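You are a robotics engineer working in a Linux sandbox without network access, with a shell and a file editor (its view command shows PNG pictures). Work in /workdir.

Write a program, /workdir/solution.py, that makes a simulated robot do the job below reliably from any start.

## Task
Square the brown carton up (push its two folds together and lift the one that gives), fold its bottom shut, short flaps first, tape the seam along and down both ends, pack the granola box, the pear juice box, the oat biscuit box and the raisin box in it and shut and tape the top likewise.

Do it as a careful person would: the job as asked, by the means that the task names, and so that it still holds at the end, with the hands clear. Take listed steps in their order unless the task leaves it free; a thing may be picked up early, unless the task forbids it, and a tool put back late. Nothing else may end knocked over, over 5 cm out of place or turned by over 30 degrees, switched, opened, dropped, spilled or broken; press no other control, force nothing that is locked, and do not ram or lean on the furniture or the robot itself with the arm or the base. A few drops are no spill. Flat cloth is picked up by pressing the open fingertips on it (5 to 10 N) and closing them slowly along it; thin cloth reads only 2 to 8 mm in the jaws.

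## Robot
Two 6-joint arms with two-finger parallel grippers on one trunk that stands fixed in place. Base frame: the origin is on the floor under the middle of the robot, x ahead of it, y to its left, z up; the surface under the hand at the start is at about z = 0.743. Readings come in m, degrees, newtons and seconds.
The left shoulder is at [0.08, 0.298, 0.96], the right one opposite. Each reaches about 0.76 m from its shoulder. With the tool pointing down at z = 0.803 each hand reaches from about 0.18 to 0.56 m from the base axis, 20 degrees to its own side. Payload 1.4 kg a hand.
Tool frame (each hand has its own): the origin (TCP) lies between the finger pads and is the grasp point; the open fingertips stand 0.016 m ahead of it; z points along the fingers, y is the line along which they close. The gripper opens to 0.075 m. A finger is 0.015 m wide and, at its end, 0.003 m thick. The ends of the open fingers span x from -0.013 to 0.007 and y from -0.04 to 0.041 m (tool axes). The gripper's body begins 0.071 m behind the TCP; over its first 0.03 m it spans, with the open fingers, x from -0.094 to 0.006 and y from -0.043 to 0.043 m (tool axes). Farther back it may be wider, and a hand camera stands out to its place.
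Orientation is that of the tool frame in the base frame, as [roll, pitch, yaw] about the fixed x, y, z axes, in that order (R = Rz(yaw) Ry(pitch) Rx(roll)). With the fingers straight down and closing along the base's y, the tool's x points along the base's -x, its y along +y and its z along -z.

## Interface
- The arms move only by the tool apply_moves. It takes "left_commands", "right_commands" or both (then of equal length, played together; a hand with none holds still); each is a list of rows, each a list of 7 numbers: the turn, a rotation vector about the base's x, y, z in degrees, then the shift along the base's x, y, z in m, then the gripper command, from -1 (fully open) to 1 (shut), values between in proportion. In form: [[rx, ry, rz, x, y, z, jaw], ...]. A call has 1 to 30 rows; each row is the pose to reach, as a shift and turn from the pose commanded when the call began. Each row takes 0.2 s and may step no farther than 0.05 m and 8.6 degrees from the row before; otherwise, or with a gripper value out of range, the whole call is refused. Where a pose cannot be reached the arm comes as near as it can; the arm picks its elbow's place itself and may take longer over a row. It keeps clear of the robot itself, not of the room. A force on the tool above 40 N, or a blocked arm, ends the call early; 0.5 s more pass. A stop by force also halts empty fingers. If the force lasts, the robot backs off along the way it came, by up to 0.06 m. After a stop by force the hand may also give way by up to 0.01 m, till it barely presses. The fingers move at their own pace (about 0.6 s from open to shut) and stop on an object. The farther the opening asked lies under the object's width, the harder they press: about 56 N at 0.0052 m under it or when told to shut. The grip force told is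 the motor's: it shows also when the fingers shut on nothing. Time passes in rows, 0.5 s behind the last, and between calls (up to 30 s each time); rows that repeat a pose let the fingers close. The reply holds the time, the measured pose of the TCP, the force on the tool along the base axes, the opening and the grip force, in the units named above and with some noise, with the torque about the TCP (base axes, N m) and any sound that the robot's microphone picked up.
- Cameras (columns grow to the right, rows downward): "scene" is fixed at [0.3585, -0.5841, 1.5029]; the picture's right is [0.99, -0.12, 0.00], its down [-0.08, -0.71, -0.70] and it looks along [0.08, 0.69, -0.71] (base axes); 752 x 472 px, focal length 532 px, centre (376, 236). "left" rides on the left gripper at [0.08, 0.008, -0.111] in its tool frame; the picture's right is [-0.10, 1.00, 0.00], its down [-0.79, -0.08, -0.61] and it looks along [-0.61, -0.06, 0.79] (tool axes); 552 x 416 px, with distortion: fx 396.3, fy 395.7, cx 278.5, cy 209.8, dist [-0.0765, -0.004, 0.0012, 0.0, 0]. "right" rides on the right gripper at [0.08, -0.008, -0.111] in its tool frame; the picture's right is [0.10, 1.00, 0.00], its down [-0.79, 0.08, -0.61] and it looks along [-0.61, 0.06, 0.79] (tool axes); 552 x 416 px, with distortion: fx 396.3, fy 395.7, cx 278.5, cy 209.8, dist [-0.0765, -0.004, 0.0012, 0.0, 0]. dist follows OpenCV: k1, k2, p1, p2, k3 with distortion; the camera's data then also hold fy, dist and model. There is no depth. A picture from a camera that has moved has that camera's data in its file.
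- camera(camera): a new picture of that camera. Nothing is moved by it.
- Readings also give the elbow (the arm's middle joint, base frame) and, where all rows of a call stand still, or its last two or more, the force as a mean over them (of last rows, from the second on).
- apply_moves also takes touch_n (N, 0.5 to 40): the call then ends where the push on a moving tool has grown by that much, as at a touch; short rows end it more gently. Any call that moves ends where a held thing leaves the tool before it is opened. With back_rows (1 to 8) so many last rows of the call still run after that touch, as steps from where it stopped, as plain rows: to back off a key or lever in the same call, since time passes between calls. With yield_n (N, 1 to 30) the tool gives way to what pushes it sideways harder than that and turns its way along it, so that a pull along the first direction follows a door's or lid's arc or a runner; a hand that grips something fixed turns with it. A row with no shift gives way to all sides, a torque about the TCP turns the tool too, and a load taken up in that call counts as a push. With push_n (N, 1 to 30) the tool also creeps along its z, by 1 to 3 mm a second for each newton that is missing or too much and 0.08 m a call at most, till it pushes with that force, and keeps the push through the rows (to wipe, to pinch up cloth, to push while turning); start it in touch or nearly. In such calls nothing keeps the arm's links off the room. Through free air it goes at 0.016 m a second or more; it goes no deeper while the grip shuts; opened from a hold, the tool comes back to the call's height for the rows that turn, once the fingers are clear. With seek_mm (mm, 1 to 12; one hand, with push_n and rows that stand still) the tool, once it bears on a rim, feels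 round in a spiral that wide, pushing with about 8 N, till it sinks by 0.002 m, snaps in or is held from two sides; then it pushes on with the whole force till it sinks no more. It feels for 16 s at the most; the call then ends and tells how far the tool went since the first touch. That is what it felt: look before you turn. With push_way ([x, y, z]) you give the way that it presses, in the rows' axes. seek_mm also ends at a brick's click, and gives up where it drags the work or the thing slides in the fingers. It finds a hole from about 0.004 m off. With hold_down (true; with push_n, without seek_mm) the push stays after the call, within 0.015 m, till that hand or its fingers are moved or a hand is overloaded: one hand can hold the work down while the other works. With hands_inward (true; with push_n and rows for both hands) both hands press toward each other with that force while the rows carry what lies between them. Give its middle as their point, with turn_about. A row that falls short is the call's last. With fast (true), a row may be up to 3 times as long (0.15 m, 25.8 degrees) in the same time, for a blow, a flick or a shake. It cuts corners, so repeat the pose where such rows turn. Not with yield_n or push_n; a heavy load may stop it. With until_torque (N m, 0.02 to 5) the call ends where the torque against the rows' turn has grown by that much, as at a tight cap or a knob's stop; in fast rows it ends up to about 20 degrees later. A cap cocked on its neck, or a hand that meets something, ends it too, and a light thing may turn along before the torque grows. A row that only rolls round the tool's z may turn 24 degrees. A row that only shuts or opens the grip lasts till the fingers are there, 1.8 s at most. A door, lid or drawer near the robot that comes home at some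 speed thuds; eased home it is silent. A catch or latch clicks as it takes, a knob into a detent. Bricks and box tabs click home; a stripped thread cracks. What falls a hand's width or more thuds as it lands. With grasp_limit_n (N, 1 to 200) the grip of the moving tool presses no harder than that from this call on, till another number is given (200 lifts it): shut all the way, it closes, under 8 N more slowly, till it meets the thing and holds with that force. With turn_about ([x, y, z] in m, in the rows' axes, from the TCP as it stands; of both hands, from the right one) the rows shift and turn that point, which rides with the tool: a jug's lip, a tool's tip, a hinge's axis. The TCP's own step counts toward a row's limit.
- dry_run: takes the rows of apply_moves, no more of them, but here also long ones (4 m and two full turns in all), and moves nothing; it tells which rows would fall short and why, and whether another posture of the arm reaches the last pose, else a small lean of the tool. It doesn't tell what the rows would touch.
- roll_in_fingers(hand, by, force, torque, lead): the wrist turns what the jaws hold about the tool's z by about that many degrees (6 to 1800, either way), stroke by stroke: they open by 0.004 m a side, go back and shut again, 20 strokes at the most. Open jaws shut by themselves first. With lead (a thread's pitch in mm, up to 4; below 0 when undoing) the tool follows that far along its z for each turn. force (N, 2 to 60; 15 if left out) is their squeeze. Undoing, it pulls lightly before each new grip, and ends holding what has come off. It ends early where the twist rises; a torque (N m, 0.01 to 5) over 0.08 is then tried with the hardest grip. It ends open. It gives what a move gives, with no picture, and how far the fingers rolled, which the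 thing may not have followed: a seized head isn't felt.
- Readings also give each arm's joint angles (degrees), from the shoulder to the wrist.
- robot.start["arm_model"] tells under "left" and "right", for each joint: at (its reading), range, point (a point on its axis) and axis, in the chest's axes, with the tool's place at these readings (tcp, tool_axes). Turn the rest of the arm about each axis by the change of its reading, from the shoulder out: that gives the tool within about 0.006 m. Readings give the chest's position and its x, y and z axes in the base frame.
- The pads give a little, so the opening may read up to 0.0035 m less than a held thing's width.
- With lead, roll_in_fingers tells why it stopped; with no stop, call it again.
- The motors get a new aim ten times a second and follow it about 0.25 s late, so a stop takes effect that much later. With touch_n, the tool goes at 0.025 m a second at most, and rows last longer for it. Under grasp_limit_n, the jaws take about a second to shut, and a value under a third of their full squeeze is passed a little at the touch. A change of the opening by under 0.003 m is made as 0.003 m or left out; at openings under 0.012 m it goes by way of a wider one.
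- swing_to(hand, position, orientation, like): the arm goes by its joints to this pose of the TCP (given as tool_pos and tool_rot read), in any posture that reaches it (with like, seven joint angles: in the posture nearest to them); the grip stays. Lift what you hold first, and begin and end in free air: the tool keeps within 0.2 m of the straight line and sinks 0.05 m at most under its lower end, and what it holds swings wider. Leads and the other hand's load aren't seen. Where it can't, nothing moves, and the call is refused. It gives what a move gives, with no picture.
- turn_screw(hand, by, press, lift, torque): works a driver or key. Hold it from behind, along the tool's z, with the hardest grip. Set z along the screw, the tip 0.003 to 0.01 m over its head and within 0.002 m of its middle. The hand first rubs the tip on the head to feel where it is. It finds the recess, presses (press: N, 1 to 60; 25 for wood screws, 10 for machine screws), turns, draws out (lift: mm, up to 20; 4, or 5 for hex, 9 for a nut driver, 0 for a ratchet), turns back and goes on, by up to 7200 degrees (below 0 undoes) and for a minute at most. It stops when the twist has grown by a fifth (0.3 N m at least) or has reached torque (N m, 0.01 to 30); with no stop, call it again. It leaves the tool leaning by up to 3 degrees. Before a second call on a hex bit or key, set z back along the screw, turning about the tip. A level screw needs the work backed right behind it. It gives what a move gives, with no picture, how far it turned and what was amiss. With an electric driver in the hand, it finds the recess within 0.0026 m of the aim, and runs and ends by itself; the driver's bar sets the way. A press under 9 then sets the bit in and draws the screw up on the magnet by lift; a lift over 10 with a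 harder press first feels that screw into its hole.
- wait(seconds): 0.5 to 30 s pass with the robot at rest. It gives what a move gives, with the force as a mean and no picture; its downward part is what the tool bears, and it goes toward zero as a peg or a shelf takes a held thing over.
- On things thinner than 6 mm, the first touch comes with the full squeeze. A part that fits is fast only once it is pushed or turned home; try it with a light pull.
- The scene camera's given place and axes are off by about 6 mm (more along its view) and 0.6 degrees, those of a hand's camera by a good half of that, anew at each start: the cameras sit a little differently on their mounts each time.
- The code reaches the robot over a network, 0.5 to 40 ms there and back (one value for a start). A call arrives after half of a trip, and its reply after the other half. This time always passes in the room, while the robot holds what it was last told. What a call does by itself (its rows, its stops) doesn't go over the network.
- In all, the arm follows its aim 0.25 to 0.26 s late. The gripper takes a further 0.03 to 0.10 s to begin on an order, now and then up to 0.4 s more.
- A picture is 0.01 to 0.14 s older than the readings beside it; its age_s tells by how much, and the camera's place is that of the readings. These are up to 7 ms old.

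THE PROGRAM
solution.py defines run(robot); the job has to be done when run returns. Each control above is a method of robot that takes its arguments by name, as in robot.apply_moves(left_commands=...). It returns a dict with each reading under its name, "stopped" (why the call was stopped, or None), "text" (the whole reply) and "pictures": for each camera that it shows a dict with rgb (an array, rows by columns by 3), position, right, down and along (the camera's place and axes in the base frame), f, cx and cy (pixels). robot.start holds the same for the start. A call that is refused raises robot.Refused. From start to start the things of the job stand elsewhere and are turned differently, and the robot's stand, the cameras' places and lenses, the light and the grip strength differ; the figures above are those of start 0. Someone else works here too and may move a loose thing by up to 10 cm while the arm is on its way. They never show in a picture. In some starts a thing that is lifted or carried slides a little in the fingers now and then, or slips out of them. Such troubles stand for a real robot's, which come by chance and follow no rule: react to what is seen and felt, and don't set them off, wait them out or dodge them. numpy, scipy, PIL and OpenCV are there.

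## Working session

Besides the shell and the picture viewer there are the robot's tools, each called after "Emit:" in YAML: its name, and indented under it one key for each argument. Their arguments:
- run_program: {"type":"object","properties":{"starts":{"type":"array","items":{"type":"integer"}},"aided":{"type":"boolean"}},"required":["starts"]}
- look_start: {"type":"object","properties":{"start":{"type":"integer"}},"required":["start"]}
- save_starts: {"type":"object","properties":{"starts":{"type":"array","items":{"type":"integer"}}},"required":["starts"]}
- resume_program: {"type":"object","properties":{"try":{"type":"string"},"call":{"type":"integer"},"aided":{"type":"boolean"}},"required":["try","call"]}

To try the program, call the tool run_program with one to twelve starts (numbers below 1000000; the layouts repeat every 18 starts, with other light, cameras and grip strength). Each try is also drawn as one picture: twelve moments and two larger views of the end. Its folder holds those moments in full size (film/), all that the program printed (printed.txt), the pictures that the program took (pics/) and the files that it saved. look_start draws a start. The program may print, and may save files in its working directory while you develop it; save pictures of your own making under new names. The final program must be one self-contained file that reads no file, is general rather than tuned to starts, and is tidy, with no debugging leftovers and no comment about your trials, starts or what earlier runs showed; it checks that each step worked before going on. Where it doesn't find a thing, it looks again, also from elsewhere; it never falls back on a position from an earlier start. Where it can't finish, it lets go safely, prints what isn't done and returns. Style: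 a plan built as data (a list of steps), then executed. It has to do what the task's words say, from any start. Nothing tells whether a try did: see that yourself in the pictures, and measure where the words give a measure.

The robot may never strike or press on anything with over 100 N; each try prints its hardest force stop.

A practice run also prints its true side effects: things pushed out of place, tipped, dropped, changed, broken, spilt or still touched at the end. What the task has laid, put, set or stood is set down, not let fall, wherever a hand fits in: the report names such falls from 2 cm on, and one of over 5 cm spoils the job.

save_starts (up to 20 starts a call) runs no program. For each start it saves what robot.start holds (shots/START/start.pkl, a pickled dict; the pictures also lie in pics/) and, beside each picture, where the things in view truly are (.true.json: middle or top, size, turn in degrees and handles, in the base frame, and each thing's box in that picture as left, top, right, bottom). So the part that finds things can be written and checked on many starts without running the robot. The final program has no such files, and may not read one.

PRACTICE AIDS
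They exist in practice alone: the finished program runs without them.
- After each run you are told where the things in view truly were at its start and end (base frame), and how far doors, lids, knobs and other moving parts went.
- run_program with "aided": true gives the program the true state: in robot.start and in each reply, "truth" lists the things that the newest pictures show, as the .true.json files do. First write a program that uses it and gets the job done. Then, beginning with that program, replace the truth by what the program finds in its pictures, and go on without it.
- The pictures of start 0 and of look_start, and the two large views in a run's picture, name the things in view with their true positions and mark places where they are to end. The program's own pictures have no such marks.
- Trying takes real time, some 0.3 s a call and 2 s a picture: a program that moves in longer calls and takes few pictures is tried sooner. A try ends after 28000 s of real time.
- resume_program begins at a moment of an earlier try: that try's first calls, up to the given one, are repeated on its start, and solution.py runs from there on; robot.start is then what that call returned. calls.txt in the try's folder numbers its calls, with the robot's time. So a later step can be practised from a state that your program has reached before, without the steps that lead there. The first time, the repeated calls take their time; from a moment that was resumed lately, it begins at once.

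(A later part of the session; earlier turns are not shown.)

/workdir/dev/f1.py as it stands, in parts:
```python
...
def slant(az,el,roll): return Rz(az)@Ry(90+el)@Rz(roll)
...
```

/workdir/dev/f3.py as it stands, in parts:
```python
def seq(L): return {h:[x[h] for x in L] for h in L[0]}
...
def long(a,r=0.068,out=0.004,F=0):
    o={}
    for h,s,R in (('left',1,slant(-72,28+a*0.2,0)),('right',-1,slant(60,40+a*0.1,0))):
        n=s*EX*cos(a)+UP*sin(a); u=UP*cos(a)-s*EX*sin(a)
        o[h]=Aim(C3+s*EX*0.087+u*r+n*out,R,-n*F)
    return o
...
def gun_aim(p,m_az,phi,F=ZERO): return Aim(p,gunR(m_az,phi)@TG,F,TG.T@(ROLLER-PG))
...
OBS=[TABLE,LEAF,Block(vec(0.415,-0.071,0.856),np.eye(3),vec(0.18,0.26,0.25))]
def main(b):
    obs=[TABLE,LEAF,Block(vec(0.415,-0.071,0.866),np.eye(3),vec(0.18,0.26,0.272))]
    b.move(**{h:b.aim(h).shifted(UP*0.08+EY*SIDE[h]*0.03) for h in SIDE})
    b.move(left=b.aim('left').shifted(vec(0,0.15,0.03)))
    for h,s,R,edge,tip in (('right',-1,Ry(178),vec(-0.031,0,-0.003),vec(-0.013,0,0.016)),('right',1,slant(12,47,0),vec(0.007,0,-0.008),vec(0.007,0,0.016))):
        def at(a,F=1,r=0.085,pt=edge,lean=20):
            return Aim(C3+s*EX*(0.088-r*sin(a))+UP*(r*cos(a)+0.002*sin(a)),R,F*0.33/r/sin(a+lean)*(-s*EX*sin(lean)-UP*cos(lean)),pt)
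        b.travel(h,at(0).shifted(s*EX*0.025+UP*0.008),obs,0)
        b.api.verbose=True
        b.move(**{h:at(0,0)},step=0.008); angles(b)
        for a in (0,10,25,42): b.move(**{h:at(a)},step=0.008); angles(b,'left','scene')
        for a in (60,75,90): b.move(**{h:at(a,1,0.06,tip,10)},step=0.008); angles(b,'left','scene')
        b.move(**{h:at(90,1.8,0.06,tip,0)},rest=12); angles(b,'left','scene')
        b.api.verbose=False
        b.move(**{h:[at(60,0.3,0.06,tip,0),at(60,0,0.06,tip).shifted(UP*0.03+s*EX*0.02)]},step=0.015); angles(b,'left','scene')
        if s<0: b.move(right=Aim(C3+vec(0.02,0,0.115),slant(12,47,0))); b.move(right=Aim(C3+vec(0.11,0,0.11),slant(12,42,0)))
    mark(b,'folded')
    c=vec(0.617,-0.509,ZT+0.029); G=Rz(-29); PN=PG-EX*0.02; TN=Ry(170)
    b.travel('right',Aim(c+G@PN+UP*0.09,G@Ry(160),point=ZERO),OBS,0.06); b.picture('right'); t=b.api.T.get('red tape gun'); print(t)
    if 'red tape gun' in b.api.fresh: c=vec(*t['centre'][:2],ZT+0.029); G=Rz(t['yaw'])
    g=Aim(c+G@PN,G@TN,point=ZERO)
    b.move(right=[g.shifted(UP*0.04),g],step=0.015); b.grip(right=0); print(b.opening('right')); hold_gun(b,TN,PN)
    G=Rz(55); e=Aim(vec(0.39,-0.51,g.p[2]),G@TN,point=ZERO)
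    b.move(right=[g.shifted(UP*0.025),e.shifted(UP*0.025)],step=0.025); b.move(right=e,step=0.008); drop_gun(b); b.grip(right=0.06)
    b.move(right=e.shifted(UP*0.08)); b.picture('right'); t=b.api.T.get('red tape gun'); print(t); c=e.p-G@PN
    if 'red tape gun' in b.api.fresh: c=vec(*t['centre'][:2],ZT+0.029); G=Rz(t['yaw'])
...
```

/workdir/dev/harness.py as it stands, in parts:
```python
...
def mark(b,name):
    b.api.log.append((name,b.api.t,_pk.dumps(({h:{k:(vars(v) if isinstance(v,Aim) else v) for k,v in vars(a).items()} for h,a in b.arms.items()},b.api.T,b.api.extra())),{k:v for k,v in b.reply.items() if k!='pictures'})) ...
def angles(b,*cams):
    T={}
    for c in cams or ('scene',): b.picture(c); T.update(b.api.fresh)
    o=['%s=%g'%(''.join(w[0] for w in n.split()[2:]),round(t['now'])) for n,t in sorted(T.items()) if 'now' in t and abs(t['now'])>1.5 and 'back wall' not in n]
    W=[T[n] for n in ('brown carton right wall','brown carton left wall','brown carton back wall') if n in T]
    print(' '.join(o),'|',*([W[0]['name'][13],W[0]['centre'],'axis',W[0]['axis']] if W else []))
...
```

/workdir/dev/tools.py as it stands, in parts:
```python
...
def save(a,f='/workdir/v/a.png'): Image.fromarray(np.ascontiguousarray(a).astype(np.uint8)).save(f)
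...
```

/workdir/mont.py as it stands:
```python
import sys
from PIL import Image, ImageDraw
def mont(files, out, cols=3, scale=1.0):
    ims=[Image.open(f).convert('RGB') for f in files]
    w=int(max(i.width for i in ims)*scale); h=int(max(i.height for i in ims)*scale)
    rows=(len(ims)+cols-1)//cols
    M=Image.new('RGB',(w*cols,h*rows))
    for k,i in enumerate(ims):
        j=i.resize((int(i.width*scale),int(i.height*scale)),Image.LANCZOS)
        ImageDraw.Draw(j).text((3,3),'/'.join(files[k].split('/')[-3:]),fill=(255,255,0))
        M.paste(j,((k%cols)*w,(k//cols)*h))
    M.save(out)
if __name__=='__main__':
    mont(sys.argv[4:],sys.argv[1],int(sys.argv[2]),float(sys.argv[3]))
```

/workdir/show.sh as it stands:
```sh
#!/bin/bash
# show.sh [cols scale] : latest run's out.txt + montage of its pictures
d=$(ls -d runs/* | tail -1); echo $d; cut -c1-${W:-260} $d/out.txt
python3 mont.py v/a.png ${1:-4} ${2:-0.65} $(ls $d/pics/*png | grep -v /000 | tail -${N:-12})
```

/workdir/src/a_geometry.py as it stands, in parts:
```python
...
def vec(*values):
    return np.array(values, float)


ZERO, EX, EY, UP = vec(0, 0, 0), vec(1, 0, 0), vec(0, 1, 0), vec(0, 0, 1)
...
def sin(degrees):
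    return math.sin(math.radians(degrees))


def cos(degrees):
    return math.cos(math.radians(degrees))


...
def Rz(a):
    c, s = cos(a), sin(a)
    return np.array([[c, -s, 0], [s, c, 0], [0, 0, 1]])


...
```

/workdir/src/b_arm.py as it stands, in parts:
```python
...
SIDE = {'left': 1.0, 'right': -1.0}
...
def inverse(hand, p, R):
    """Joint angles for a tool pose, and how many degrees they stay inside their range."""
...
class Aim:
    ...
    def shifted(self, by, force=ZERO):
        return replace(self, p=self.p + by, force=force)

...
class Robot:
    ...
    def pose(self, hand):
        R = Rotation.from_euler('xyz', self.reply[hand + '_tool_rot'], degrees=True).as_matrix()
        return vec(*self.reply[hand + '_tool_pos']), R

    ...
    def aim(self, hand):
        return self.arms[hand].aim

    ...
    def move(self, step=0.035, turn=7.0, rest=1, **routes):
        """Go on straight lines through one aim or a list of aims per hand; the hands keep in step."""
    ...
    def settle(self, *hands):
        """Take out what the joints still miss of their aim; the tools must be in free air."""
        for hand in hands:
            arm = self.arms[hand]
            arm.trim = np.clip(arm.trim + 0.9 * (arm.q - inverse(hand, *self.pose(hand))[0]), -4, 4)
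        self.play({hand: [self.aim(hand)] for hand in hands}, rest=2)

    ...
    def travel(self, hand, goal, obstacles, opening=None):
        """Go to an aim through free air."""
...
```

```bash
cd /workdir && N=0 W=190 ./show.sh 4 0.55 2>/dev/null; d=$(ls -d runs/* | tail -1); python3 mont.py v/a.png 4 0.55 $(ls $d/pics/*scene.png | awk 'NR%4==2' | tail -6) $(ls $d/pics/*left.png | tail -2)
```

```text
runs/031_start14
  t=160.1 r [ 0.33  -0.069  1.003] err [ 0.  0. -0.] lag [ 0.   0.4 -0.6  0.7  0.1 -0.1] F [-3.1, -2.5, -2.1] op 0.0
btf=2 lbf=97 lw=88 rbf=96 rw=88 | r [0.421, -0.191, 0.867] axis [0.0, 0.0, 1.0]
  t=161.4 r [ 0.342 -0.068  0.999] err [12.  1. -4.] lag [ 0.   2.   1.4 -1.9  1.6  0.2] F [-4.0, -1.8, 6.5] op 0.0
btf=2 fbf=5 lbf=97 lw=88 rbf=96 rw=88 | r [0.421, -0.191, 0.867] axis [0.0, 0.0, 1.0]
  t=162.6 r [ 0.35  -0.068  0.998] err [ 5.  1. -4.] lag [-0.4  1.4  0.8 -1.8  1.1 -0. ] F [-7.3, -2.9, 3.2] op 0.0
btf=4 fbf=9 ftf=-2 lbf=97 lw=88 rbf=96 rw=88 | r [0.423, -0.191, 0.867] axis [0.0, 0.0, 1.0]
  t=164.1 r [ 0.366 -0.068  0.998] err [1. 1. 2.] lag [-0.5  1.6  0.9 -2.2  0.7 -0.1] F [-5.7, -2.7, 3.7] op 0.0
btf=4 fbf=9 ftf=-2 lbf=96 lw=88 rbf=96 rw=88 | r [0.44, -0.191, 0.867] axis [0.0, 0.0, 1.0]
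  t=165.7 r [ 0.386 -0.068  0.993] err [-1.  1. 11.] lag [-0.2  2.   1.7 -2.7  1.5  0. ] F [-6.7, -2.3, 6.9] op 0.0
btf=6 fbf=20 ftf=-3 lbf=96 lw=88 rbf=96 rw=88 | r [0.442, -0.191, 0.867] axis [0.0, 0.0, 1.0]
  t=167.1 r [ 0.387 -0.065  0.95 ] err [6. 4. 1.] lag [ 0.   1.2  1.5 -1.   1.4  0. ] F [-2.0, -0.1, 4.1] op 0.0
btf=4 fbf=31 ftf=-2 lbf=96 lw=88 rbf=96 rw=88 | r [0.46, -0.191, 0.867] axis [0.0, 0.0, 1.0]
  t=168.3 r [ 0.392 -0.064  0.934] err [ 4.  5. -2.] lag [-0.2  1.8 -0.1  0.4  1.4 -0. ] F [-1.2, 1.3, 8.0] op 0.0
btf=3 fbf=36 ftf=-2 lbf=96 lw=88 rbf=96 rw=88 | r [0.468, -0.191, 0.867] axis [0.0, 0.0, 1.0]
  t=169.5 r [ 0.392 -0.065  0.923] err [2. 4. 3.] lag [-0.3  1.9  0.9 -1.   1.5  0. ] F [1.7, 1.6, 11.2] op 0.0
btf=3 fbf=43 ftf=-2 lbf=96 lw=88 rbf=96 rw=88 | r [0.469, -0.191, 0.867] axis [0.0, 0.0, 1.0]
  t=172.9 r [ 0.39  -0.065  0.92 ] err [0. 4. 0.] lag [-0.1  3.1  1.   0.1  1.5 -0. ] F [0.2, 1.9, 13.4] op 0.0
btf=3 fbf=44 ftf=-2 lbf=96 lw=88 rbf=96 rw=88 | r [0.469, -0.191, 0.867] axis [0.0, 0.0, 1.0]
btf=2 fbf=22 lbf=96 lw=88 rbf=96 rw=88 | r [0.485, -0.195, 0.867] axis [0.0, 0.0, 1.0]
  t=181.3 r [ 0.504 -0.07   0.996] err [-2. -1. -7.] lag [ 0.1 -0.6 -0.1 -0.5  0.3 -0. ] F [5.7, 3.1, 3.1] op 0.0
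btf=2 fbf=22 lbf=96 lw=88 rbf=96 rw=88 | r [0.485, -0.195, 0.867] axis [0.0, 0.0, 1.0]
  t=182.7 r [ 0.46  -0.085  0.955] err [-46. -16. -48.] lag [-0.1  1.7  0.2  1.3 -1.3 -0.3] F [0.6, 0.5, 2.0] op 0.0
btf=2 fbf=22 lbf=96 lw=88 rbf=96 rw=88 | r [0.484, -0.195, 0.867] axis [0.0, 0.0, 1.0]
  t=183.8 r [ 0.457 -0.083  0.955] err [-34. -14. -47.] lag [ 0.3 -0.6  0.6 -0.8 -0.2 -0. ] F [4.8, 1.6, 2.8] op 0.0
fbf=21 lbf=96 lw=88 rbf=96 rw=88 | r [0.481, -0.194, 0.867] axis [0.0, 0.0, 1.0]
  t=185.2 r [ 0.444 -0.08   0.959] err [-26. -11. -37.] lag [ 0.3 -0.6 -0.  -0.5  0.4  0.2] F [5.2, 3.0, 1.1] op 0.0
fbf=20 lbf=96 lw=88 rbf=96 rw=88 | r [0.465, -0.194, 0.867] axis [0.0, 0.0, 1.0]
  t=186.8 r [ 0.431 -0.078  0.96 ] err [-18.  -9. -22.] lag [ 0.2  0.3  0.   0.2 -0.4 -0.1] F [4.0, 1.5, 1.9] op 0.0
fbf=20 lbf=96 lw=88 rbf=96 rw=88 | r [0.456, -0.194, 0.872] axis [-0.05, 0.0, 1.0]
  t=188.2 r [ 0.442 -0.073  0.938] err [-12.  -4. -12.] lag [ 0.2  1.6  1.   2.9 -0.3 -0.7] F [4.2, 1.6, 7.5] op 0.0
fbf=28 ftf=4 lbf=96 lw=88 rbf=96 rw=88 | r [0.445, -0.193, 0.875] axis [-0.1, 0.0, 0.99]
  t=189.4 r [ 0.437 -0.072  0.93 ] err [-11.  -3.  -5.] lag [ 0.3  2.2  1.1  2.7  0.1 -0.8] F [3.8, 1.3, 7.9] op 0.0
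fbf=39 ftf=7 lbf=96 lw=88 rbf=96 rw=88 | r [0.431, -0.193, 0.878] axis [-0.16, 0.01, 0.99]
  t=190.6 r [ 0.419 -0.083  0.882] err [-27. -14. -38.] lag [ 0.3 -0.3 -0.8  1.2  0.2 -0.6] F [1.4, -0.5, 2.1] op 0.0
fbf=18 lbf=96 lw=88 rbf=96 rw=88 | r [0.423, -0.193, 0.867] axis [0.0, 0.0, 1.0]
  t=194.0 r [ 0.414 -0.085  0.879] err [-32. -16. -41.] lag [-0.   0.9 -0.   2.7  0.  -0.7] F [0.8, 0.5, 4.6] op 0.0
fbf=19 lbf=96 lw=88 rbf=96 rw=88 | r [0.421, -0.193, 0.869] axis [-0.02, 0.0, 1.0]
fbf=20 lbf=96 lw=88 rbf=96 rw=88 | r [0.418, -0.193, 0.867] axis [0.0, 0.0, 1.0]
== mark folded 196.1
{'name': 'red tape gun', 'centre': [0.619, -0.508, 0.76], 'size': [0.307, 0.125, 0.058], 'yaw': -28.0, 'tilt': 0, 'foot_top_z': [0.731, 0.789], 'handles': [[0.528, -0.479, 0.76]]}
0.0217
{'name': 'red tape gun', 'centre': [0.424, -0.429, 0.76], 'size': [0.307, 0.125, 0.058], 'yaw': 53.0, 'tilt': 0, 'foot_top_z': [0.731, 0.789], 'handles': [[0.381, -0.514, 0.76]]}
0.0217
fbf=20 lbf=96 lw=88 rbf=96 rw=88 | r [0.422, -0.195, 0.867] axis [0.0, 0.0, 1.0]
{'name': 'red tape gun', 'centre': [0.412, -0.317, 1.105], 'size': [0.307, 0.125, 0.058], 'yaw': 112.0, 'tilt': 89, 'foot_top_z': [0.948, 1.262], 'handles': [[0.414, -0.304, 1.199]]}
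btf=3 fbf=17 lbf=99 lw=88 rbf=96 rw=88 | r [0.425, -0.192, 0.867] axis [0.0, 0.0, 1.0]
== mark end 234.1
```

```bash
cd /workdir
python3 - <<'E'
s=open('dev/f3.py').read()
i=s.index("    b.move(left=b.aim('left').shifted(vec(0,0.15"); j=s.index("    c=vec(0.617")
s=s[:i]+"""    for h in SIDE: b.travel(h,replace(long(0,out=0.03)[h].shifted(UP*0.05),R=slant(-60*SIDE[h],22 if h=="left" else 45,0)),obs,0)
    b.move(**long(0,out=0.03),step=0.02,rest=0)
    b.move(**long(0,out=0.012),step=0.02,rest=0); angles(b)
    b.api.verbose=True
    for a in (3,10,20,32,45,60,75,88):
        b.move(**long(a,F=5.5),step=0.008); angles(b,'left','scene'); stiffen(b,'left','right')
    for arm in b.arms.values(): arm.trim*=0.5
    b.move(**long(90,F=10),rest=12); angles(b,'left','right','scene'); mark(b,'held')
    b.api.verbose=False
    for arm in b.arms.values(): arm.trim*=0
    b.move(**seq([long(a) for a in range(90,10,-15)])); angles(b,'left','right','scene')
    b.move(**{h:b.aim(h).shifted(UP*0.04+EY*SIDE[h]*0.04) for h in SIDE}); mark(b,'folded')
"""+s[j:]
s=s.replace("def main(b):","""def stiffen(b,*hands,gain=0.6):
    for h in hands:
        arm=b.arms[h]; arm.trim=np.clip(arm.trim+gain*(arm.q-inverse(h,*b.pose(h))[0]),-vec(2,2,2,6,6,3),vec(2,2,2,6,6,3))
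def main(b):""")
open('dev/f3.py','w').write(s)
E
python3 mk.py f1,f3 027 end
```

```text
runs/027_start14 ['94']
kinematics ok
```

Emit:
resume_program:
  try: "runs/027_start14"
  call: 94
  aided: true

```text
start 14: the program ran to its end; ended at 215 s after 62 calls; force stops 0; side effects: bp carton back bottom is still touched; bp carton front bottom is still touched; bp gun is still touched; picture: runs/032_start14/film.png
truly, at the start (base frame, m): brown carton middle [0.406, -0.132, 0.732], turned -104.0 degrees; granola box middle [0.365, 0.134, 0.749], turned 25.0 degrees; brown carton inside top [0.362, -0.121, 0.819], turned -104.0 degrees; pear juice box middle [0.308, 0.313, 0.749], turned 147.0 degrees; oat biscuit box middle [0.606, 0.206, 0.746], turned 83.0 degrees; raisin box middle [0.521, 0.278, 0.743], turned 93.0 degrees; brown carton left bottom flap middle [0.327, -0.076, 0.739], turned to 0.0 degrees (shut 90.0, open 0.0); brown carton front bottom flap middle [0.315, -0.109, 0.732], turned to 0.0 degrees (shut 90.0, open 0.0); brown carton left wall middle [0.414, -0.098, 0.739], turned to 2.0 degrees (shut 90.0, open 0.0); brown carton back bottom flap middle [0.272, -0.274, 0.742], turned to 0.0 degrees (shut 90.0, open 0.0); brown carton right bottom flap middle [0.267, -0.309, 0.735], turned to -0.0 degrees (shut 90.0, open 0.0); brown carton back wall middle [0.363, -0.297, 0.742], turned to 178.0 degrees (shut 90.0, open 0.0); brown carton left top flap middle [0.502, -0.121, 0.739], turned to 0.0 degrees (shut 90.0, open 0.0); brown carton front top flap middle [0.497, -0.156, 0.732], turned to 0.0 degrees (shut 90.0, open 0.0); brown carton right wall middle [0.355, -0.331, 0.735], turned to 2.0 degrees (shut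 90.0, open 0.0); brown carton back top flap middle [0.454, -0.32, 0.742], turned to 0.0 degrees (shut 90.0, open 0.0)
truly, at the end (base frame, m): brown carton middle [0.346, -0.07, 0.867], turned -83.0 degrees; granola box middle [0.365, 0.135, 0.749], turned 24.0 degrees; brown carton inside top [0.432, -0.06, 0.912], turned -83.0 degrees; pear juice box middle [0.308, 0.313, 0.749], turned 147.0 degrees; brown carton left bottom flap middle [0.422, 0.015, 0.909], turned to 96.5 degrees (shut 90.0, open 0.0); brown carton left wall middle [0.418, 0.058, 0.867], turned to 87.7 degrees (shut 90.0, open 0.0); red tape gun middle [0.413, -0.317, 1.104], turned 100.0 degrees; brown carton front bottom flap middle [0.389, -0.065, 0.919], turned to 88.7 degrees (shut 90.0, open 0.0); brown carton back bottom flap middle [0.477, -0.061, 0.917], turned to 90.4 degrees (shut 90.0, open 0.0); brown carton back wall middle [0.519, -0.056, 0.867], turned to 92.3 degrees (shut 90.0, open 0.0); brown carton right bottom flap middle [0.444, -0.141, 0.909], turned to 96.2 degrees (shut 90.0, open 0.0); brown carton front top flap middle [0.343, -0.071, 0.773], turned to -3.6 degrees (shut 90.0, open 0.0); brown carton right wall middle [0.448, -0.184, 0.867], turned to 87.7 degrees (shut 90.0, open 0.0); brown carton right top flap middle [0.447, -0.184, 0.777], turned to 0.0 degrees (shut 90.0, open 0.0); leaflet middle [0.734, -0.142, 0.863], turned -84.0 degrees
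truly, parts that move: brown carton left bottom flap turns from 90 (shut) to 0 (open) degrees: 0 at the start, 0 to 97.7 on the way, 96.5 at the end; brown carton front bottom flap turns from 90 (shut) to 0 (open) degrees: 0 at the start, -1.5 to 90.6 on the way, 88.7 at the end; brown carton left wall turns from 90 (shut) to 0 (open) degrees: 2 at the start, 2 to 88.8 on the way, 87.7 at the end; brown carton back bottom flap turns from 90 (shut) to 0 (open) degrees: 0 at the start, -1.5 to 90.4 on the way, 90.4 at the end; brown carton right bottom flap turns from 90 (shut) to 0 (open) degrees: -0 at the start, -0 to 96.2 on the way, 96.2 at the end; brown carton back wall turns from 90 (shut) to 0 (open) degrees: 178 at the start, 91.2 to 178 on the way, 92.3 at the end; brown carton left top flap turns from 90 (shut) to 0 (open) degrees: 0 at the start, 0 to 0 on the way, 0 at the end; brown carton front top flap turns from 90 (shut) to 0 (open) degrees: 0 at the start, -3.6 to 0.5 on the way, -3.6 at the end
```

```bash
cd /workdir && N=0 W=190 ./show.sh 4 0.55 2>/dev/null; d=$(ls -d runs/* | tail -1); python3 mont.py v/a.png 4 0.55 $(ls $d/pics/*scene.png | awk 'NR%2==1' | tail -6) $(ls $d/pics/*left.png | tail -2)
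```

```text
runs/032_start14
lbf=96 lw=88 rbf=96 rw=88 | r [0.414, -0.188, 0.867] axis [0.0, 0.0, 1.0]
  t=160.3 l [ 0.505 -0.074  0.993] err [-1. -5.  7.] lag [-1.4  0.2  0.9  5.9  3.1 -1. ] F [9.0, -1.5, 3.7] op 0.0
  t=160.3 r [ 0.335 -0.072  0.98 ] err [ 4. -3. -6.] lag [-0.8 -0.7 -0.9 -4.7  2.7 -0.9] F [-8.4, -0.8, -3.4] op 0.0
bbf=13 fbf=9 lbf=96 lw=88 rbf=96 rw=88 | r [0.417, -0.189, 0.867] axis [0.0, 0.0, 1.0]
  t=161.6 l [ 0.488 -0.073  0.985] err [-9. -4. -1.] lag [-1.1  0.6  0.5  5.9  1.5 -0.8] F [8.8, -2.4, 3.1] op 0.0
  t=161.6 r [ 0.338 -0.073  0.98 ] err [-1. -4. -5.] lag [-0.6 -0.4 -1.  -4.8  2.6 -1. ] F [-9.2, -1.0, -3.0] op 0.0
bbf=25 fbf=10 lbf=96 lw=88 rbf=96 rw=88 | r [0.421, -0.189, 0.867] axis [0.0, 0.0, 1.0]
  t=162.8 l [ 0.484 -0.065  0.975] err [-2.  4. -8.] lag [-1.4  0.4  0.9  5.4  1.5 -1.1] F [9.3, -0.9, 3.5] op 0.0
  t=162.8 r [ 0.35  -0.073  0.98 ] err [-1. -4. -3.] lag [-0.5 -0.1 -0.7 -4.5  2.3 -0.8] F [-8.0, -1.5, -1.8] op 0.0
bbf=35 fbf=11 lbf=96 lw=88 rbf=96 rw=88 | r [0.439, -0.184, 0.867] axis [0.0, 0.0, 1.0]
  t=164.0 l [ 0.482 -0.062  0.973] err [ 9.  7. -4.] lag [-1.8  0.7  0.9  7.3  2.6 -1.5] F [9.3, -1.2, 4.2] op 0.0
  t=164.0 r [ 0.356 -0.07   0.978] err [-8. -1. -0.] lag [-0.6  1.  -0.6 -4.5  2.9 -1.1] F [-10.5, -3.7, 0.7] op 0.0
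bbf=37 fbf=16 lbf=96 lw=88 rbf=96 rw=88 | r [0.441, -0.181, 0.867] axis [0.0, 0.0, 1.0]
  t=165.2 l [ 0.478 -0.063  0.971] err [18.  6.  2.] lag [-2.1  0.7  2.   8.6  3.7 -1.8] F [10.9, -1.7, 4.7] op 0.0
  t=165.2 r [ 0.37  -0.069  0.97 ] err [-6.  0.  1.] lag [-0.4  1.2  0.2 -4.1  3.2 -1.1] F [-8.7, -2.8, 3.2] op 0.0
bbf=39 fbf=33 lbf=96 lw=88 rbf=96 rw=88 | r [0.44, -0.181, 0.867] axis [0.0, 0.0, 1.0]
  t=166.6 l [ 0.444 -0.066  0.954] err [-4.  3. -1.] lag [-1.3  1.7  1.4  6.4  2.2 -0.7] F [6.5, -1.8, 6.1] op 0.0
  t=166.6 r [ 0.386 -0.067  0.958] err [-2.  2.  2.] lag [-0.4  1.3  0.9 -2.3  2.9 -0.8] F [-9.2, -1.9, 4.0] op 0.0
bbf=72 btf=3 fbf=54 ftf=-2 lbf=96 lw=88 rbf=96 rw=88 | r [0.443, -0.181, 0.867] axis [0.0, 0.0, 1.0]
  t=168.0 l [ 0.445 -0.058  0.939] err [ 5. 11. -1.] lag [-2.1  2.   1.3  4.9  1.5  0.3] F [4.9, 5.6, 6.0] op 0.0
  t=168.0 r [ 0.392 -0.066  0.942] err [-3.  3.  3.] lag [-0.3  1.8  0.9 -0.5  2.9 -0.8] F [-7.0, -2.6, 5.8] op 0.0
bbf=82 fbf=75 lbf=96 lw=88 rbf=96 rw=88 | r [0.442, -0.181, 0.867] axis [0.0, 0.0, 1.0]
  t=169.2 l [ 0.448 -0.057  0.928] err [11. 12.  4.] lag [-3.   2.   2.2  2.7  0.7  0.7] F [-0.8, 11.5, 6.3] op 0.0
  t=169.2 r [ 0.394 -0.066  0.929] err [-5.  3.  4.] lag [-0.1  2.7  0.8  0.9  2.9 -0.9] F [-2.9, -4.1, 12.7] op 0.0
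bbf=90 fbf=90 lbf=97 lw=89 rbf=96 rw=89 | r [0.443, -0.182, 0.867] axis [0.0, 0.0, 1.0]
  t=172.6 l [ 0.448 -0.056  0.926] err [11. 13.  4.] lag [-2.8  3.9  3.7  5.5 -1.   0.9] F [0.6, 10.2, 11.7] op 0.0
  t=172.6 r [ 0.393 -0.066  0.927] err [-6.  3.  5.] lag [-0.2  4.1  2.1  5.   4.2 -0.9] F [-5.1, -6.2, 16.7] op 0.0
bbf=90 fbf=91 lbf=98 lw=89 rbf=96 rw=89 | r [0.443, -0.182, 0.867] axis [0.0, 0.0, 1.0]
== mark held 172.6
bbf=51 fbf=52 lbf=97 rbf=96 rw=88 | r [0.442, -0.185, 0.867] axis [0.0, 0.0, 1.0]
== mark folded 176.2
{'name': 'red tape gun', 'centre': [0.619, -0.508, 0.76], 'size': [0.307, 0.125, 0.058], 'yaw': -28.0, 'tilt': 0, 'foot_top_z': [0.731, 0.789], 'handles': [[0.528, -0.479, 0.76]]}
0.0217
{'name': 'red tape gun', 'centre': [0.429, -0.423, 0.76], 'size': [0.307, 0.125, 0.058], 'yaw': 52.0, 'tilt': 0, 'foot_top_z': [0.731, 0.789], 'handles': [[0.386, -0.507, 0.76]]}
0.0217
bbf=51 fbf=52 lbf=97 rbf=96 rw=88 | r [0.442, -0.185, 0.867] axis [0.0, 0.0, 1.0]
{'name': 'red tape gun', 'centre': [0.413, -0.316, 1.104], 'size': [0.307, 0.125, 0.058], 'yaw': 100.0, 'tilt': 90, 'foot_top_z': [0.948, 1.261], 'handles': [[0.414, -0.304, 1.199]]}
bbf=90 fbf=89 ftf=-4 lbf=96 lw=88 rbf=96 rw=88 | r [0.448, -0.184, 0.867] axis [0.0, 0.0, 1.0]
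== mark end 214.9
```

```bash
cd /workdir
cat > dev/f4.py <<'E'
C4=vec(0.433,-0.063,0.9195); AZ=97; M=Rz(AZ)@EX; RR=0.0125
def on(s,phi,F=0,off=0):
    """s: along seam from the right corner (<0 on right wall); corner arcs by tuple"""
    if isinstance(s,tuple): e,a=s; n=UP*cos(a)+M*sin(a); p=C4+M*0.1235*e
    elif s<0: n=-M; p=C4-M*0.1235+UP*s
    elif s<=0.247: n=UP; p=C4+M*(s-0.1235)
    else: n=M; p=C4+M*0.1235-UP*(s-0.247)
    return gun_aim(p+n*(RR+off),AZ,phi,-n*F)
def rep(b,*cams):
    angles(b,*cams); T=b.api.T
    for n,t in T.items():
        if 'tape' in n and n!='red tape gun': print('    ',t)
def main(b):
    b.move(right=[on(-0.0,-40,off=0.05),on(-0.05,-58,off=0.03)]); b.settle('right'); rep(b,'left','scene')
    b.api.verbose=True
    b.move(right=on(-0.05,-58,5),step=0.006,rest=4); rep(b,'left','scene')
    b.move(right=on(-0.002,-58,5),step=0.006); rep(b,'left','scene')
    b.move(right=[on((-1,-a),-58+(90-a)*0.4,5) for a in (60,30,0)],step=0.006); rep(b,'left','scene')
    b.move(right=on(0.06,0,6),step=0.006); rep(b,'left','scene')
    b.move(right=on(0.12,15,6),step=0.006); rep(b,'left','scene')
E
python3 mk.py f1,f3,f4 032 end
```

```text
runs/032_start14 ['153']
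kinematics ok
```

Emit:
resume_program:
  try: "runs/032_start14"
  call: 153
  aided: true

```text
start 14: the program ran to its end; ended at 223 s after 10 calls; force stops 0; side effects: bp carton back bottom is still touched; bp carton front bottom is still touched; bp gun is still touched; picture: runs/033_start14/film.png
truly, at the start (base frame, m): brown carton middle [0.406, -0.132, 0.732], turned -104.0 degrees; granola box middle [0.365, 0.134, 0.749], turned 25.0 degrees; brown carton inside top [0.362, -0.121, 0.819], turned -104.0 degrees; pear juice box middle [0.308, 0.313, 0.749], turned 147.0 degrees; oat biscuit box middle [0.606, 0.206, 0.746], turned 83.0 degrees; raisin box middle [0.521, 0.278, 0.743], turned 93.0 degrees; brown carton left bottom flap middle [0.327, -0.076, 0.739], turned to 0.0 degrees (shut 90.0, open 0.0); brown carton front bottom flap middle [0.315, -0.109, 0.732], turned to 0.0 degrees (shut 90.0, open 0.0); brown carton left wall middle [0.414, -0.098, 0.739], turned to 2.0 degrees (shut 90.0, open 0.0); brown carton back bottom flap middle [0.272, -0.274, 0.742], turned to 0.0 degrees (shut 90.0, open 0.0); brown carton right bottom flap middle [0.267, -0.309, 0.735], turned to -0.0 degrees (shut 90.0, open 0.0); brown carton back wall middle [0.363, -0.297, 0.742], turned to 178.0 degrees (shut 90.0, open 0.0); brown carton left top flap middle [0.502, -0.121, 0.739], turned to 0.0 degrees (shut 90.0, open 0.0); brown carton front top flap middle [0.497, -0.156, 0.732], turned to 0.0 degrees (shut 90.0, open 0.0); brown carton right wall middle [0.355, -0.331, 0.735], turned to 2.0 degrees (shut 90.0, open 0.0); brown carton back top flap middle [0.454, -0.32, 0.742], turned to 0.0 degrees (shut 90.0, open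 0.0)
truly, at the end (base frame, m): brown carton middle [0.359, -0.062, 0.869], turned -84.0 degrees; granola box middle [0.365, 0.135, 0.749], turned 24.0 degrees; brown carton inside top [0.445, -0.051, 0.913], turned -84.0 degrees; pear juice box middle [0.308, 0.313, 0.749], turned 147.0 degrees; brown carton left bottom flap middle [0.435, 0.024, 0.908], turned to 96.5 degrees (shut 90.0, open 0.0); brown carton left wall middle [0.432, 0.065, 0.865], turned to 87.8 degrees (shut 90.0, open 0.0); red tape gun middle [0.447, -0.131, 1.016], turned -82.0 degrees; brown carton front bottom flap middle [0.402, -0.056, 0.919], turned to 90.4 degrees (shut 90.0, open 0.0); brown carton back bottom flap middle [0.489, -0.052, 0.919], turned to 90.4 degrees (shut 90.0, open 0.0); brown carton right bottom flap middle [0.456, -0.133, 0.914], turned to 96.2 degrees (shut 90.0, open 0.0); brown carton back wall middle [0.532, -0.049, 0.869], turned to 92.2 degrees (shut 90.0, open 0.0); brown carton right wall middle [0.459, -0.177, 0.873], turned to 87.8 degrees (shut 90.0, open 0.0); brown carton front top flap middle [0.349, -0.067, 0.777], turned to -13.2 degrees (shut 90.0, open 0.0); brown carton right top flap middle [0.459, -0.18, 0.783], turned to 0.0 degrees (shut 90.0, open 0.0); leaflet middle [0.734, -0.142, 0.863], turned -84.0 degrees
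truly, parts that move: brown carton left bottom flap turns from 90 (shut) to 0 (open) degrees: 0 at the start, 0 to 97.7 on the way, 96.5 at the end; brown carton front bottom flap turns from 90 (shut) to 0 (open) degrees: 0 at the start, -1.5 to 90.6 on the way, 90.4 at the end; brown carton left wall turns from 90 (shut) to 0 (open) degrees: 2 at the start, 2 to 88.8 on the way, 87.8 at the end; brown carton back bottom flap turns from 90 (shut) to 0 (open) degrees: 0 at the start, -1.5 to 90.4 on the way, 90.4 at the end; brown carton right bottom flap turns from 90 (shut) to 0 (open) degrees: -0 at the start, -0 to 96.2 on the way, 96.2 at the end; brown carton back wall turns from 90 (shut) to 0 (open) degrees: 178 at the start, 91.2 to 178 on the way, 92.2 at the end; brown carton left top flap turns from 90 (shut) to 0 (open) degrees: 0 at the start, 0 to 0 on the way, 0 at the end; brown carton front top flap turns from 90 (shut) to 0 (open) degrees: 0 at the start, -14.2 to 0.5 on the way, -13.2 at the end
```

```bash
cd /workdir && N=12 W=190 ./show.sh 4 0.6
```

```text
runs/033_start14
bbf=90 btf=10 fbf=90 ftf=-9 lbf=96 lw=88 rbf=96 rw=88 | r [0.456, -0.183, 0.866] axis [0.0, 0.0, 1.0]
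  t=221.8 r [ 0.464 -0.203  0.892] err [14. -5. 22.] lag [ 4.4  3.3  0.3  6.5 -8.4  2.9] F [-1.4, -22.7, 9.9] op 0.0217
bbf=90 fbf=90 ftf=-14 lbf=96 lw=88 rbf=96 rw=88 | r [0.463, -0.177, 0.873] axis [0.0, 0.04, 1.0]
   !! apply_moves ['right hand out of reach, approached as far as the arm can: row 3 (row 3: the arm would meet the other arm; short by 0.003 m and 0.0 degrees)']
  t=223.0 r [ 0.458 -0.205  0.895] err [  9.  -7. -23.] lag [ 4.3 -1.4 -4.  12.5 -8.3  1.4] F [3.4, -15.1, 3.9] op 0.0217
  File "solution.py", line 416, in run
    try: main(b)
         ~~~~^^^
  File "solution.py", line 529, in main
    b.move(right=on(-0.002,-58,5),step=0.006); rep(b,'left','scene')
    ~~~~~~^^^^^^^^^^^^^^^^^^^^^^^^^^^^^^^^^^^
  File "solution.py", line 299, in move
    self.play(paths, rest)
    ~~~~~~~~~^^^^^^^^^^^^^
  File "solution.py", line 277, in play
    raise Failed(f'the arms stopped short: {reason}')
<run_path>.Failed: the arms stopped short: a pose was out of reach

== mark end 223.0
```

View /workdir/v/a.png

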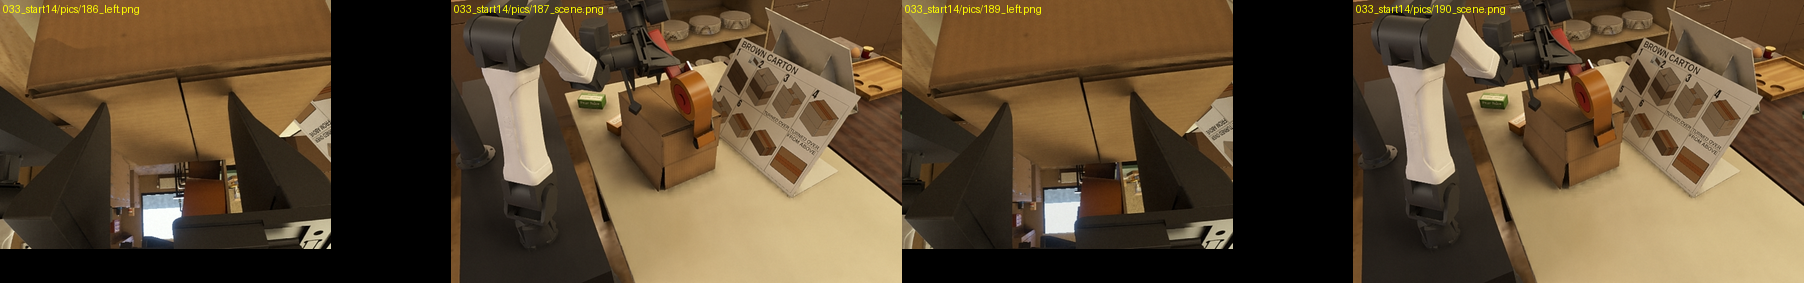

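```bash
cd /workdir && cat crop.py; python3 - <<'E'
from PIL import Image
a=Image.open('runs/033_start14/pics/190_scene.png').crop((220,0,520,330)).resize((750,825),Image.LANCZOS)
import glob
f=sorted(glob.glob('runs/032_start14/pics/*right.png')); print(f)
b=Image.open('runs/031_start14/pics/'+sorted(x.split('/')[-1] for x in glob.glob('runs/031_start14/pics/*scene.png'))[2]).crop((480,330,752,472)).resize((816,426),Image.LANCZOS)
o=Image.new('RGB',(1566,825)); o.paste(a,(0,0)); o.paste(b,(750,0))
c=Image.open('start0/pics/000_scene.png'); o.paste(c.resize((635,399)),(750,426)); o.save('v/a.png')
E
```

```text
import sys
from PIL import Image
# crop.py scale file l t r b [file l t r b ...]
s=float(sys.argv[1]); a=sys.argv[2:]; ims=[]
while a:
    i=Image.open(a[0]).convert('RGB').crop(tuple(map(int,a[1:5]))); ims.append(i.resize((int(i.width*s),int(i.height*s)),Image.LANCZOS)); a=a[5:]
M=Image.new('RGB',(sum(i.width for i in ims),max(i.height for i in ims))); x=0
for i in ims: M.paste(i,(x,0)); x+=i.width
M.save('v/a.png')
['runs/032_start14/pics/151_right.png', 'runs/032_start14/pics/155_right.png', 'runs/032_start14/pics/159_right.png', 'runs/032_start14/pics/167_right.png', 'runs/032_start14/pics/170_right.png', 'runs/032_start14/pics/173_right.png', 'runs/032_start14/pics/177_right.png', 'runs/032_start14/pics/182_right.png']
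```

View /workdir/v/a.png

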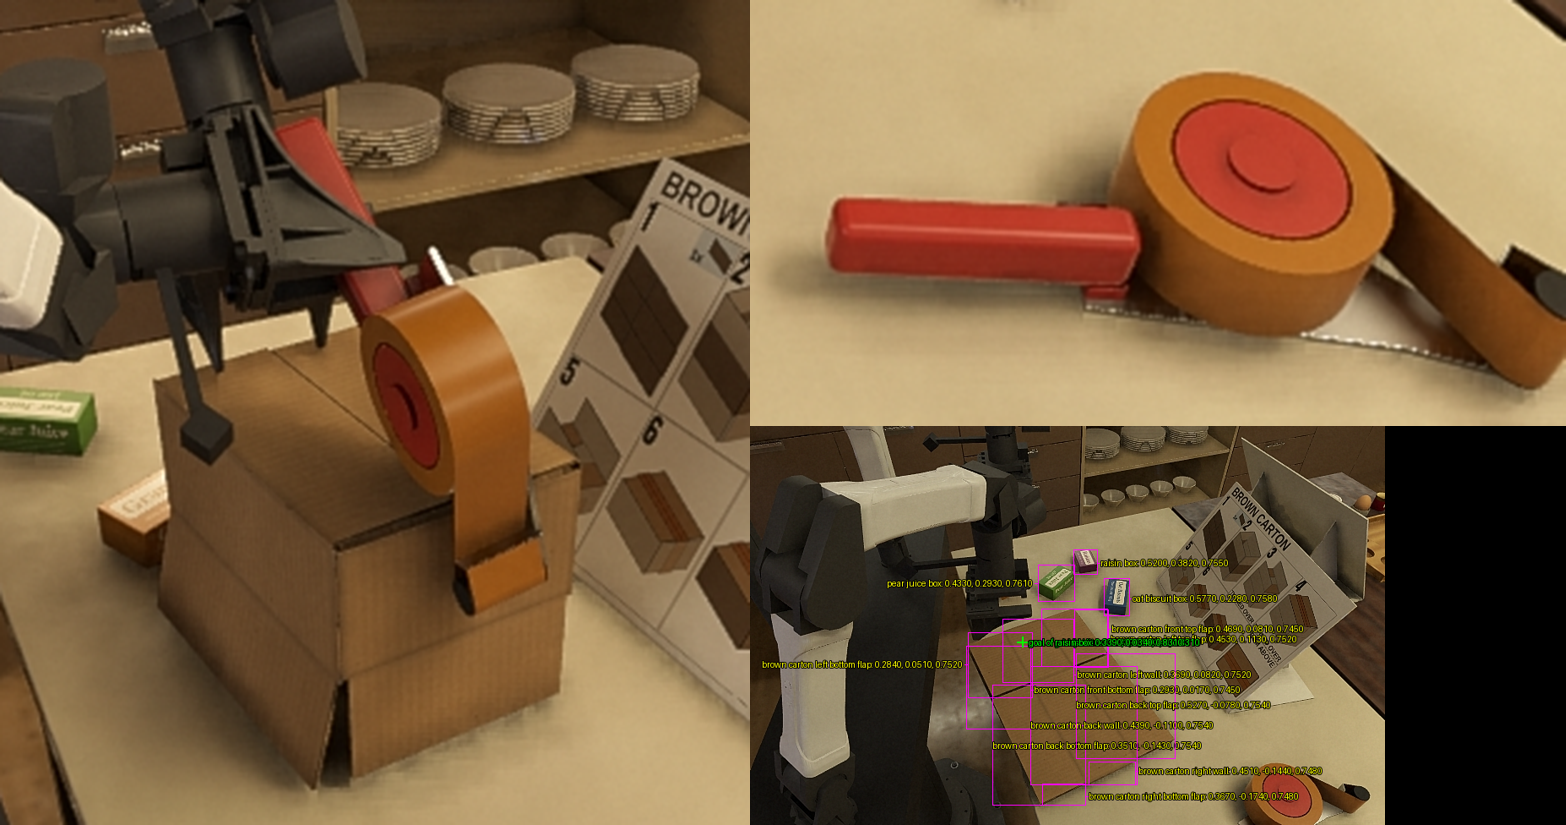

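```bash
cd /workdir && sed -i 's/on(-0.0,-40,off=0.05)/on(-0.001,30,off=0.05)/; s/-58+(90-a)\*0.4/40-(90-a)*0.35/; s/,-58,/,40,/g; s/on(0.12,15,6)/on(0.12,0,6)/' dev/f4.py && python3 mk.py f1,f3,f4 032 end
```

```text
runs/032_start14 ['153']
kinematics ok
```

Emit:
resume_program:
  try: "runs/032_start14"
  call: 153
  aided: true

```text
start 14: the program ran to its end; ended at 231 s after 19 calls; force stops 0; side effects: bp carton back bottom is still touched; bp carton front bottom is still touched; bp gun is still touched; picture: runs/034_start14/film.png
truly, at the start (base frame, m): brown carton middle [0.406, -0.132, 0.732], turned -104.0 degrees; granola box middle [0.365, 0.134, 0.749], turned 25.0 degrees; brown carton inside top [0.362, -0.121, 0.819], turned -104.0 degrees; pear juice box middle [0.308, 0.313, 0.749], turned 147.0 degrees; oat biscuit box middle [0.606, 0.206, 0.746], turned 83.0 degrees; raisin box middle [0.521, 0.278, 0.743], turned 93.0 degrees; brown carton left bottom flap middle [0.327, -0.076, 0.739], turned to 0.0 degrees (shut 90.0, open 0.0); brown carton front bottom flap middle [0.315, -0.109, 0.732], turned to 0.0 degrees (shut 90.0, open 0.0); brown carton left wall middle [0.414, -0.098, 0.739], turned to 2.0 degrees (shut 90.0, open 0.0); brown carton back bottom flap middle [0.272, -0.274, 0.742], turned to 0.0 degrees (shut 90.0, open 0.0); brown carton right bottom flap middle [0.267, -0.309, 0.735], turned to -0.0 degrees (shut 90.0, open 0.0); brown carton back wall middle [0.363, -0.297, 0.742], turned to 178.0 degrees (shut 90.0, open 0.0); brown carton left top flap middle [0.502, -0.121, 0.739], turned to 0.0 degrees (shut 90.0, open 0.0); brown carton front top flap middle [0.497, -0.156, 0.732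], turned to 0.0 degrees (shut 90.0, open 0.0); brown carton right wall middle [0.355, -0.331, 0.735], turned to 2.0 degrees (shut 90.0, open 0.0); brown carton back top flap middle [0.454, -0.32, 0.742], turned to 0.0 degrees (shut 90.0, open 0.0)
truly, at the end (base frame, m): brown carton middle [0.351, -0.07, 0.867], turned -83.0 degrees; granola box middle [0.365, 0.135, 0.749], turned 24.0 degrees; brown carton inside top [0.437, -0.059, 0.911], turned -83.0 degrees; pear juice box middle [0.308, 0.313, 0.749], turned 147.0 degrees; brown carton left bottom flap middle [0.427, 0.016, 0.908], turned to 96.5 degrees (shut 90.0, open 0.0); brown carton left wall middle [0.423, 0.059, 0.867], turned to 87.7 degrees (shut 90.0, open 0.0); red tape gun middle [0.441, -0.121, 1.071], turned 99.0 degrees; brown carton front bottom flap middle [0.394, -0.064, 0.917], turned to 90.4 degrees (shut 90.0, open 0.0); brown carton back bottom flap middle [0.481, -0.06, 0.917], turned to 90.4 degrees (shut 90.0, open 0.0); brown carton back wall middle [0.524, -0.055, 0.867], turned to 92.3 degrees (shut 90.0, open 0.0); brown carton right bottom flap middle [0.449, -0.14, 0.909], turned to 96.2 degrees (shut 90.0, open 0.0); brown carton front top flap middle [0.346, -0.07, 0.773], turned to -6.8 degrees (shut 90.0, open 0.0); brown carton right wall middle [0.453, -0.183, 0.867], turned to 87.7 degrees (shut 90.0, open 0.0); brown carton right top flap middle [0.452, -0.183, 0.777], turned to 0.0 degrees (shut 90.0, open 0.0); leaflet middle [0.734, -0.142, 0.863], turned -84.0 degrees
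truly, parts that move: brown carton left bottom flap turns from 90 (shut) to 0 (open) degrees: 0 at the start, 0 to 96.5 on the way, 96.5 at the end; brown carton front bottom flap turns from 90 (shut) to 0 (open) degrees: 0 at the start, 0 to 90.4 on the way, 90.4 at the end; brown carton left wall turns from 90 (shut) to 0 (open) degrees: 2 at the start, 2 to 87.7 on the way, 87.7 at the end; brown carton back bottom flap turns from 90 (shut) to 0 (open) degrees: 0 at the start, 0 to 90.4 on the way, 90.4 at the end; brown carton right bottom flap turns from 90 (shut) to 0 (open) degrees: -0 at the start, -0 to 96.2 on the way, 96.2 at the end; brown carton back wall turns from 90 (shut) to 0 (open) degrees: 178 at the start, 92.3 to 178 on the way, 92.3 at the end; brown carton left top flap turns from 90 (shut) to 0 (open) degrees: 0 at the start, 0 to 0 on the way, 0 at the end; brown carton front top flap turns from 90 (shut) to 0 (open) degrees: 0 at the start, -6.8 to 0 on the way, -6.8 at the end
```

```bash
cd /workdir && N=0 W=190 ./show.sh 4 0.6 2>/dev/null; cat > sc.py <<'E'
import sys,glob
from PIL import Image,ImageDraw
# sc.py cam cols scale l t r b [slice] : crops of the latest run's pictures
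d=sorted(glob.glob('runs/*'))[-1]; F=sorted(glob.glob(d+'/pics/*_%s.png'%sys.argv[1])); c=int(sys.argv[2]); s=float(sys.argv[3]); B=list(map(int,sys.argv[4:8]))
if len(sys.argv)>8: F=eval('F[%s]'%sys.argv[8])
w,h=int((B[2]-B[0])*s),int((B[3]-B[1])*s); M=Image.new('RGB',(w*c,h*-(-len(F)//c)))
for i,f in enumerate(F):
    im=Image.open(f).convert('RGB').crop(B).resize((w,h),Image.LANCZOS); ImageDraw.Draw(im).text((2,2),f.split('/')[-1][:3],fill='yellow'); M.paste(im,(i%c*w,i//c*h))
M.save('v/a.png')
E
python3 sc.py scene 3 1.5 230 20 520 260
```

```text
runs/034_start14
bbf=90 fbf=89 ftf=-4 lbf=96 lw=88 rbf=96 rw=88 | r [0.448, -0.184, 0.867] axis [0.0, 0.0, 1.0]
   !! apply_moves ['heard: rip']
  t=221.0 r [ 0.447 -0.2    0.873] err [-3. -2.  4.] lag [ 2.1 -1.1 -0.9 -0.9 -5.3  5.3] F [3.7, -8.4, -4.4] op 0.0217
bbf=90 fbf=90 ftf=-6 lbf=96 lw=88 rbf=96 rw=88 | r [0.451, -0.184, 0.867] axis [0.0, 0.0, 1.0]
   !! apply_moves ['heard: rip']
  t=223.4 r [ 0.424 -0.168  0.928] err [-26.  30.  11.] lag [ 0.1 -1.4 -1.5 -2.4 -2.1  2.2] F [-0.7, 0.1, -7.8] op 0.0217
bbf=90 fbf=90 ftf=-6 lbf=96 lw=88 rbf=96 rw=88 | r [0.451, -0.183, 0.867] axis [0.0, 0.0, 1.0]
  t=225.6 r [ 0.44  -0.175  0.931] err [-9. 11. -1.] lag [-0.3  0.3 -0.  -0.5  1.9 -2.9] F [-1.2, -1.3, -3.9] op 0.0217
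bbf=90 fbf=90 ftf=-7 lbf=96 lw=88 rbf=96 rw=88 | r [0.453, -0.183, 0.867] axis [0.0, 0.0, 1.0]
   !! apply_moves ['heard: rip']
  t=228.4 r [ 0.445 -0.129  0.933] err [ 4. -3.  1.] lag [ 0.2  0.3  0.7  2.4 -0.2 -1. ] F [-3.1, -2.8, -0.8] op 0.0217
bbf=90 fbf=90 ftf=-7 lbf=96 lw=88 rbf=96 rw=88 | r [0.453, -0.183, 0.867] axis [0.0, 0.0, 1.0]
   !! apply_moves ['heard: rip, rip']
  t=231.2 r [ 0.44  -0.071  0.933] err [ 6. -4.  1.] lag [ 0.1  0.3  0.8  2.7 -0.7 -0.6] F [-2.7, -4.1, 0.0] op 0.0217
bbf=90 fbf=90 ftf=-7 lbf=96 lw=88 rbf=96 rw=88 | r [0.453, -0.183, 0.867] axis [0.0, 0.0, 1.0]
== mark end 231.2
```

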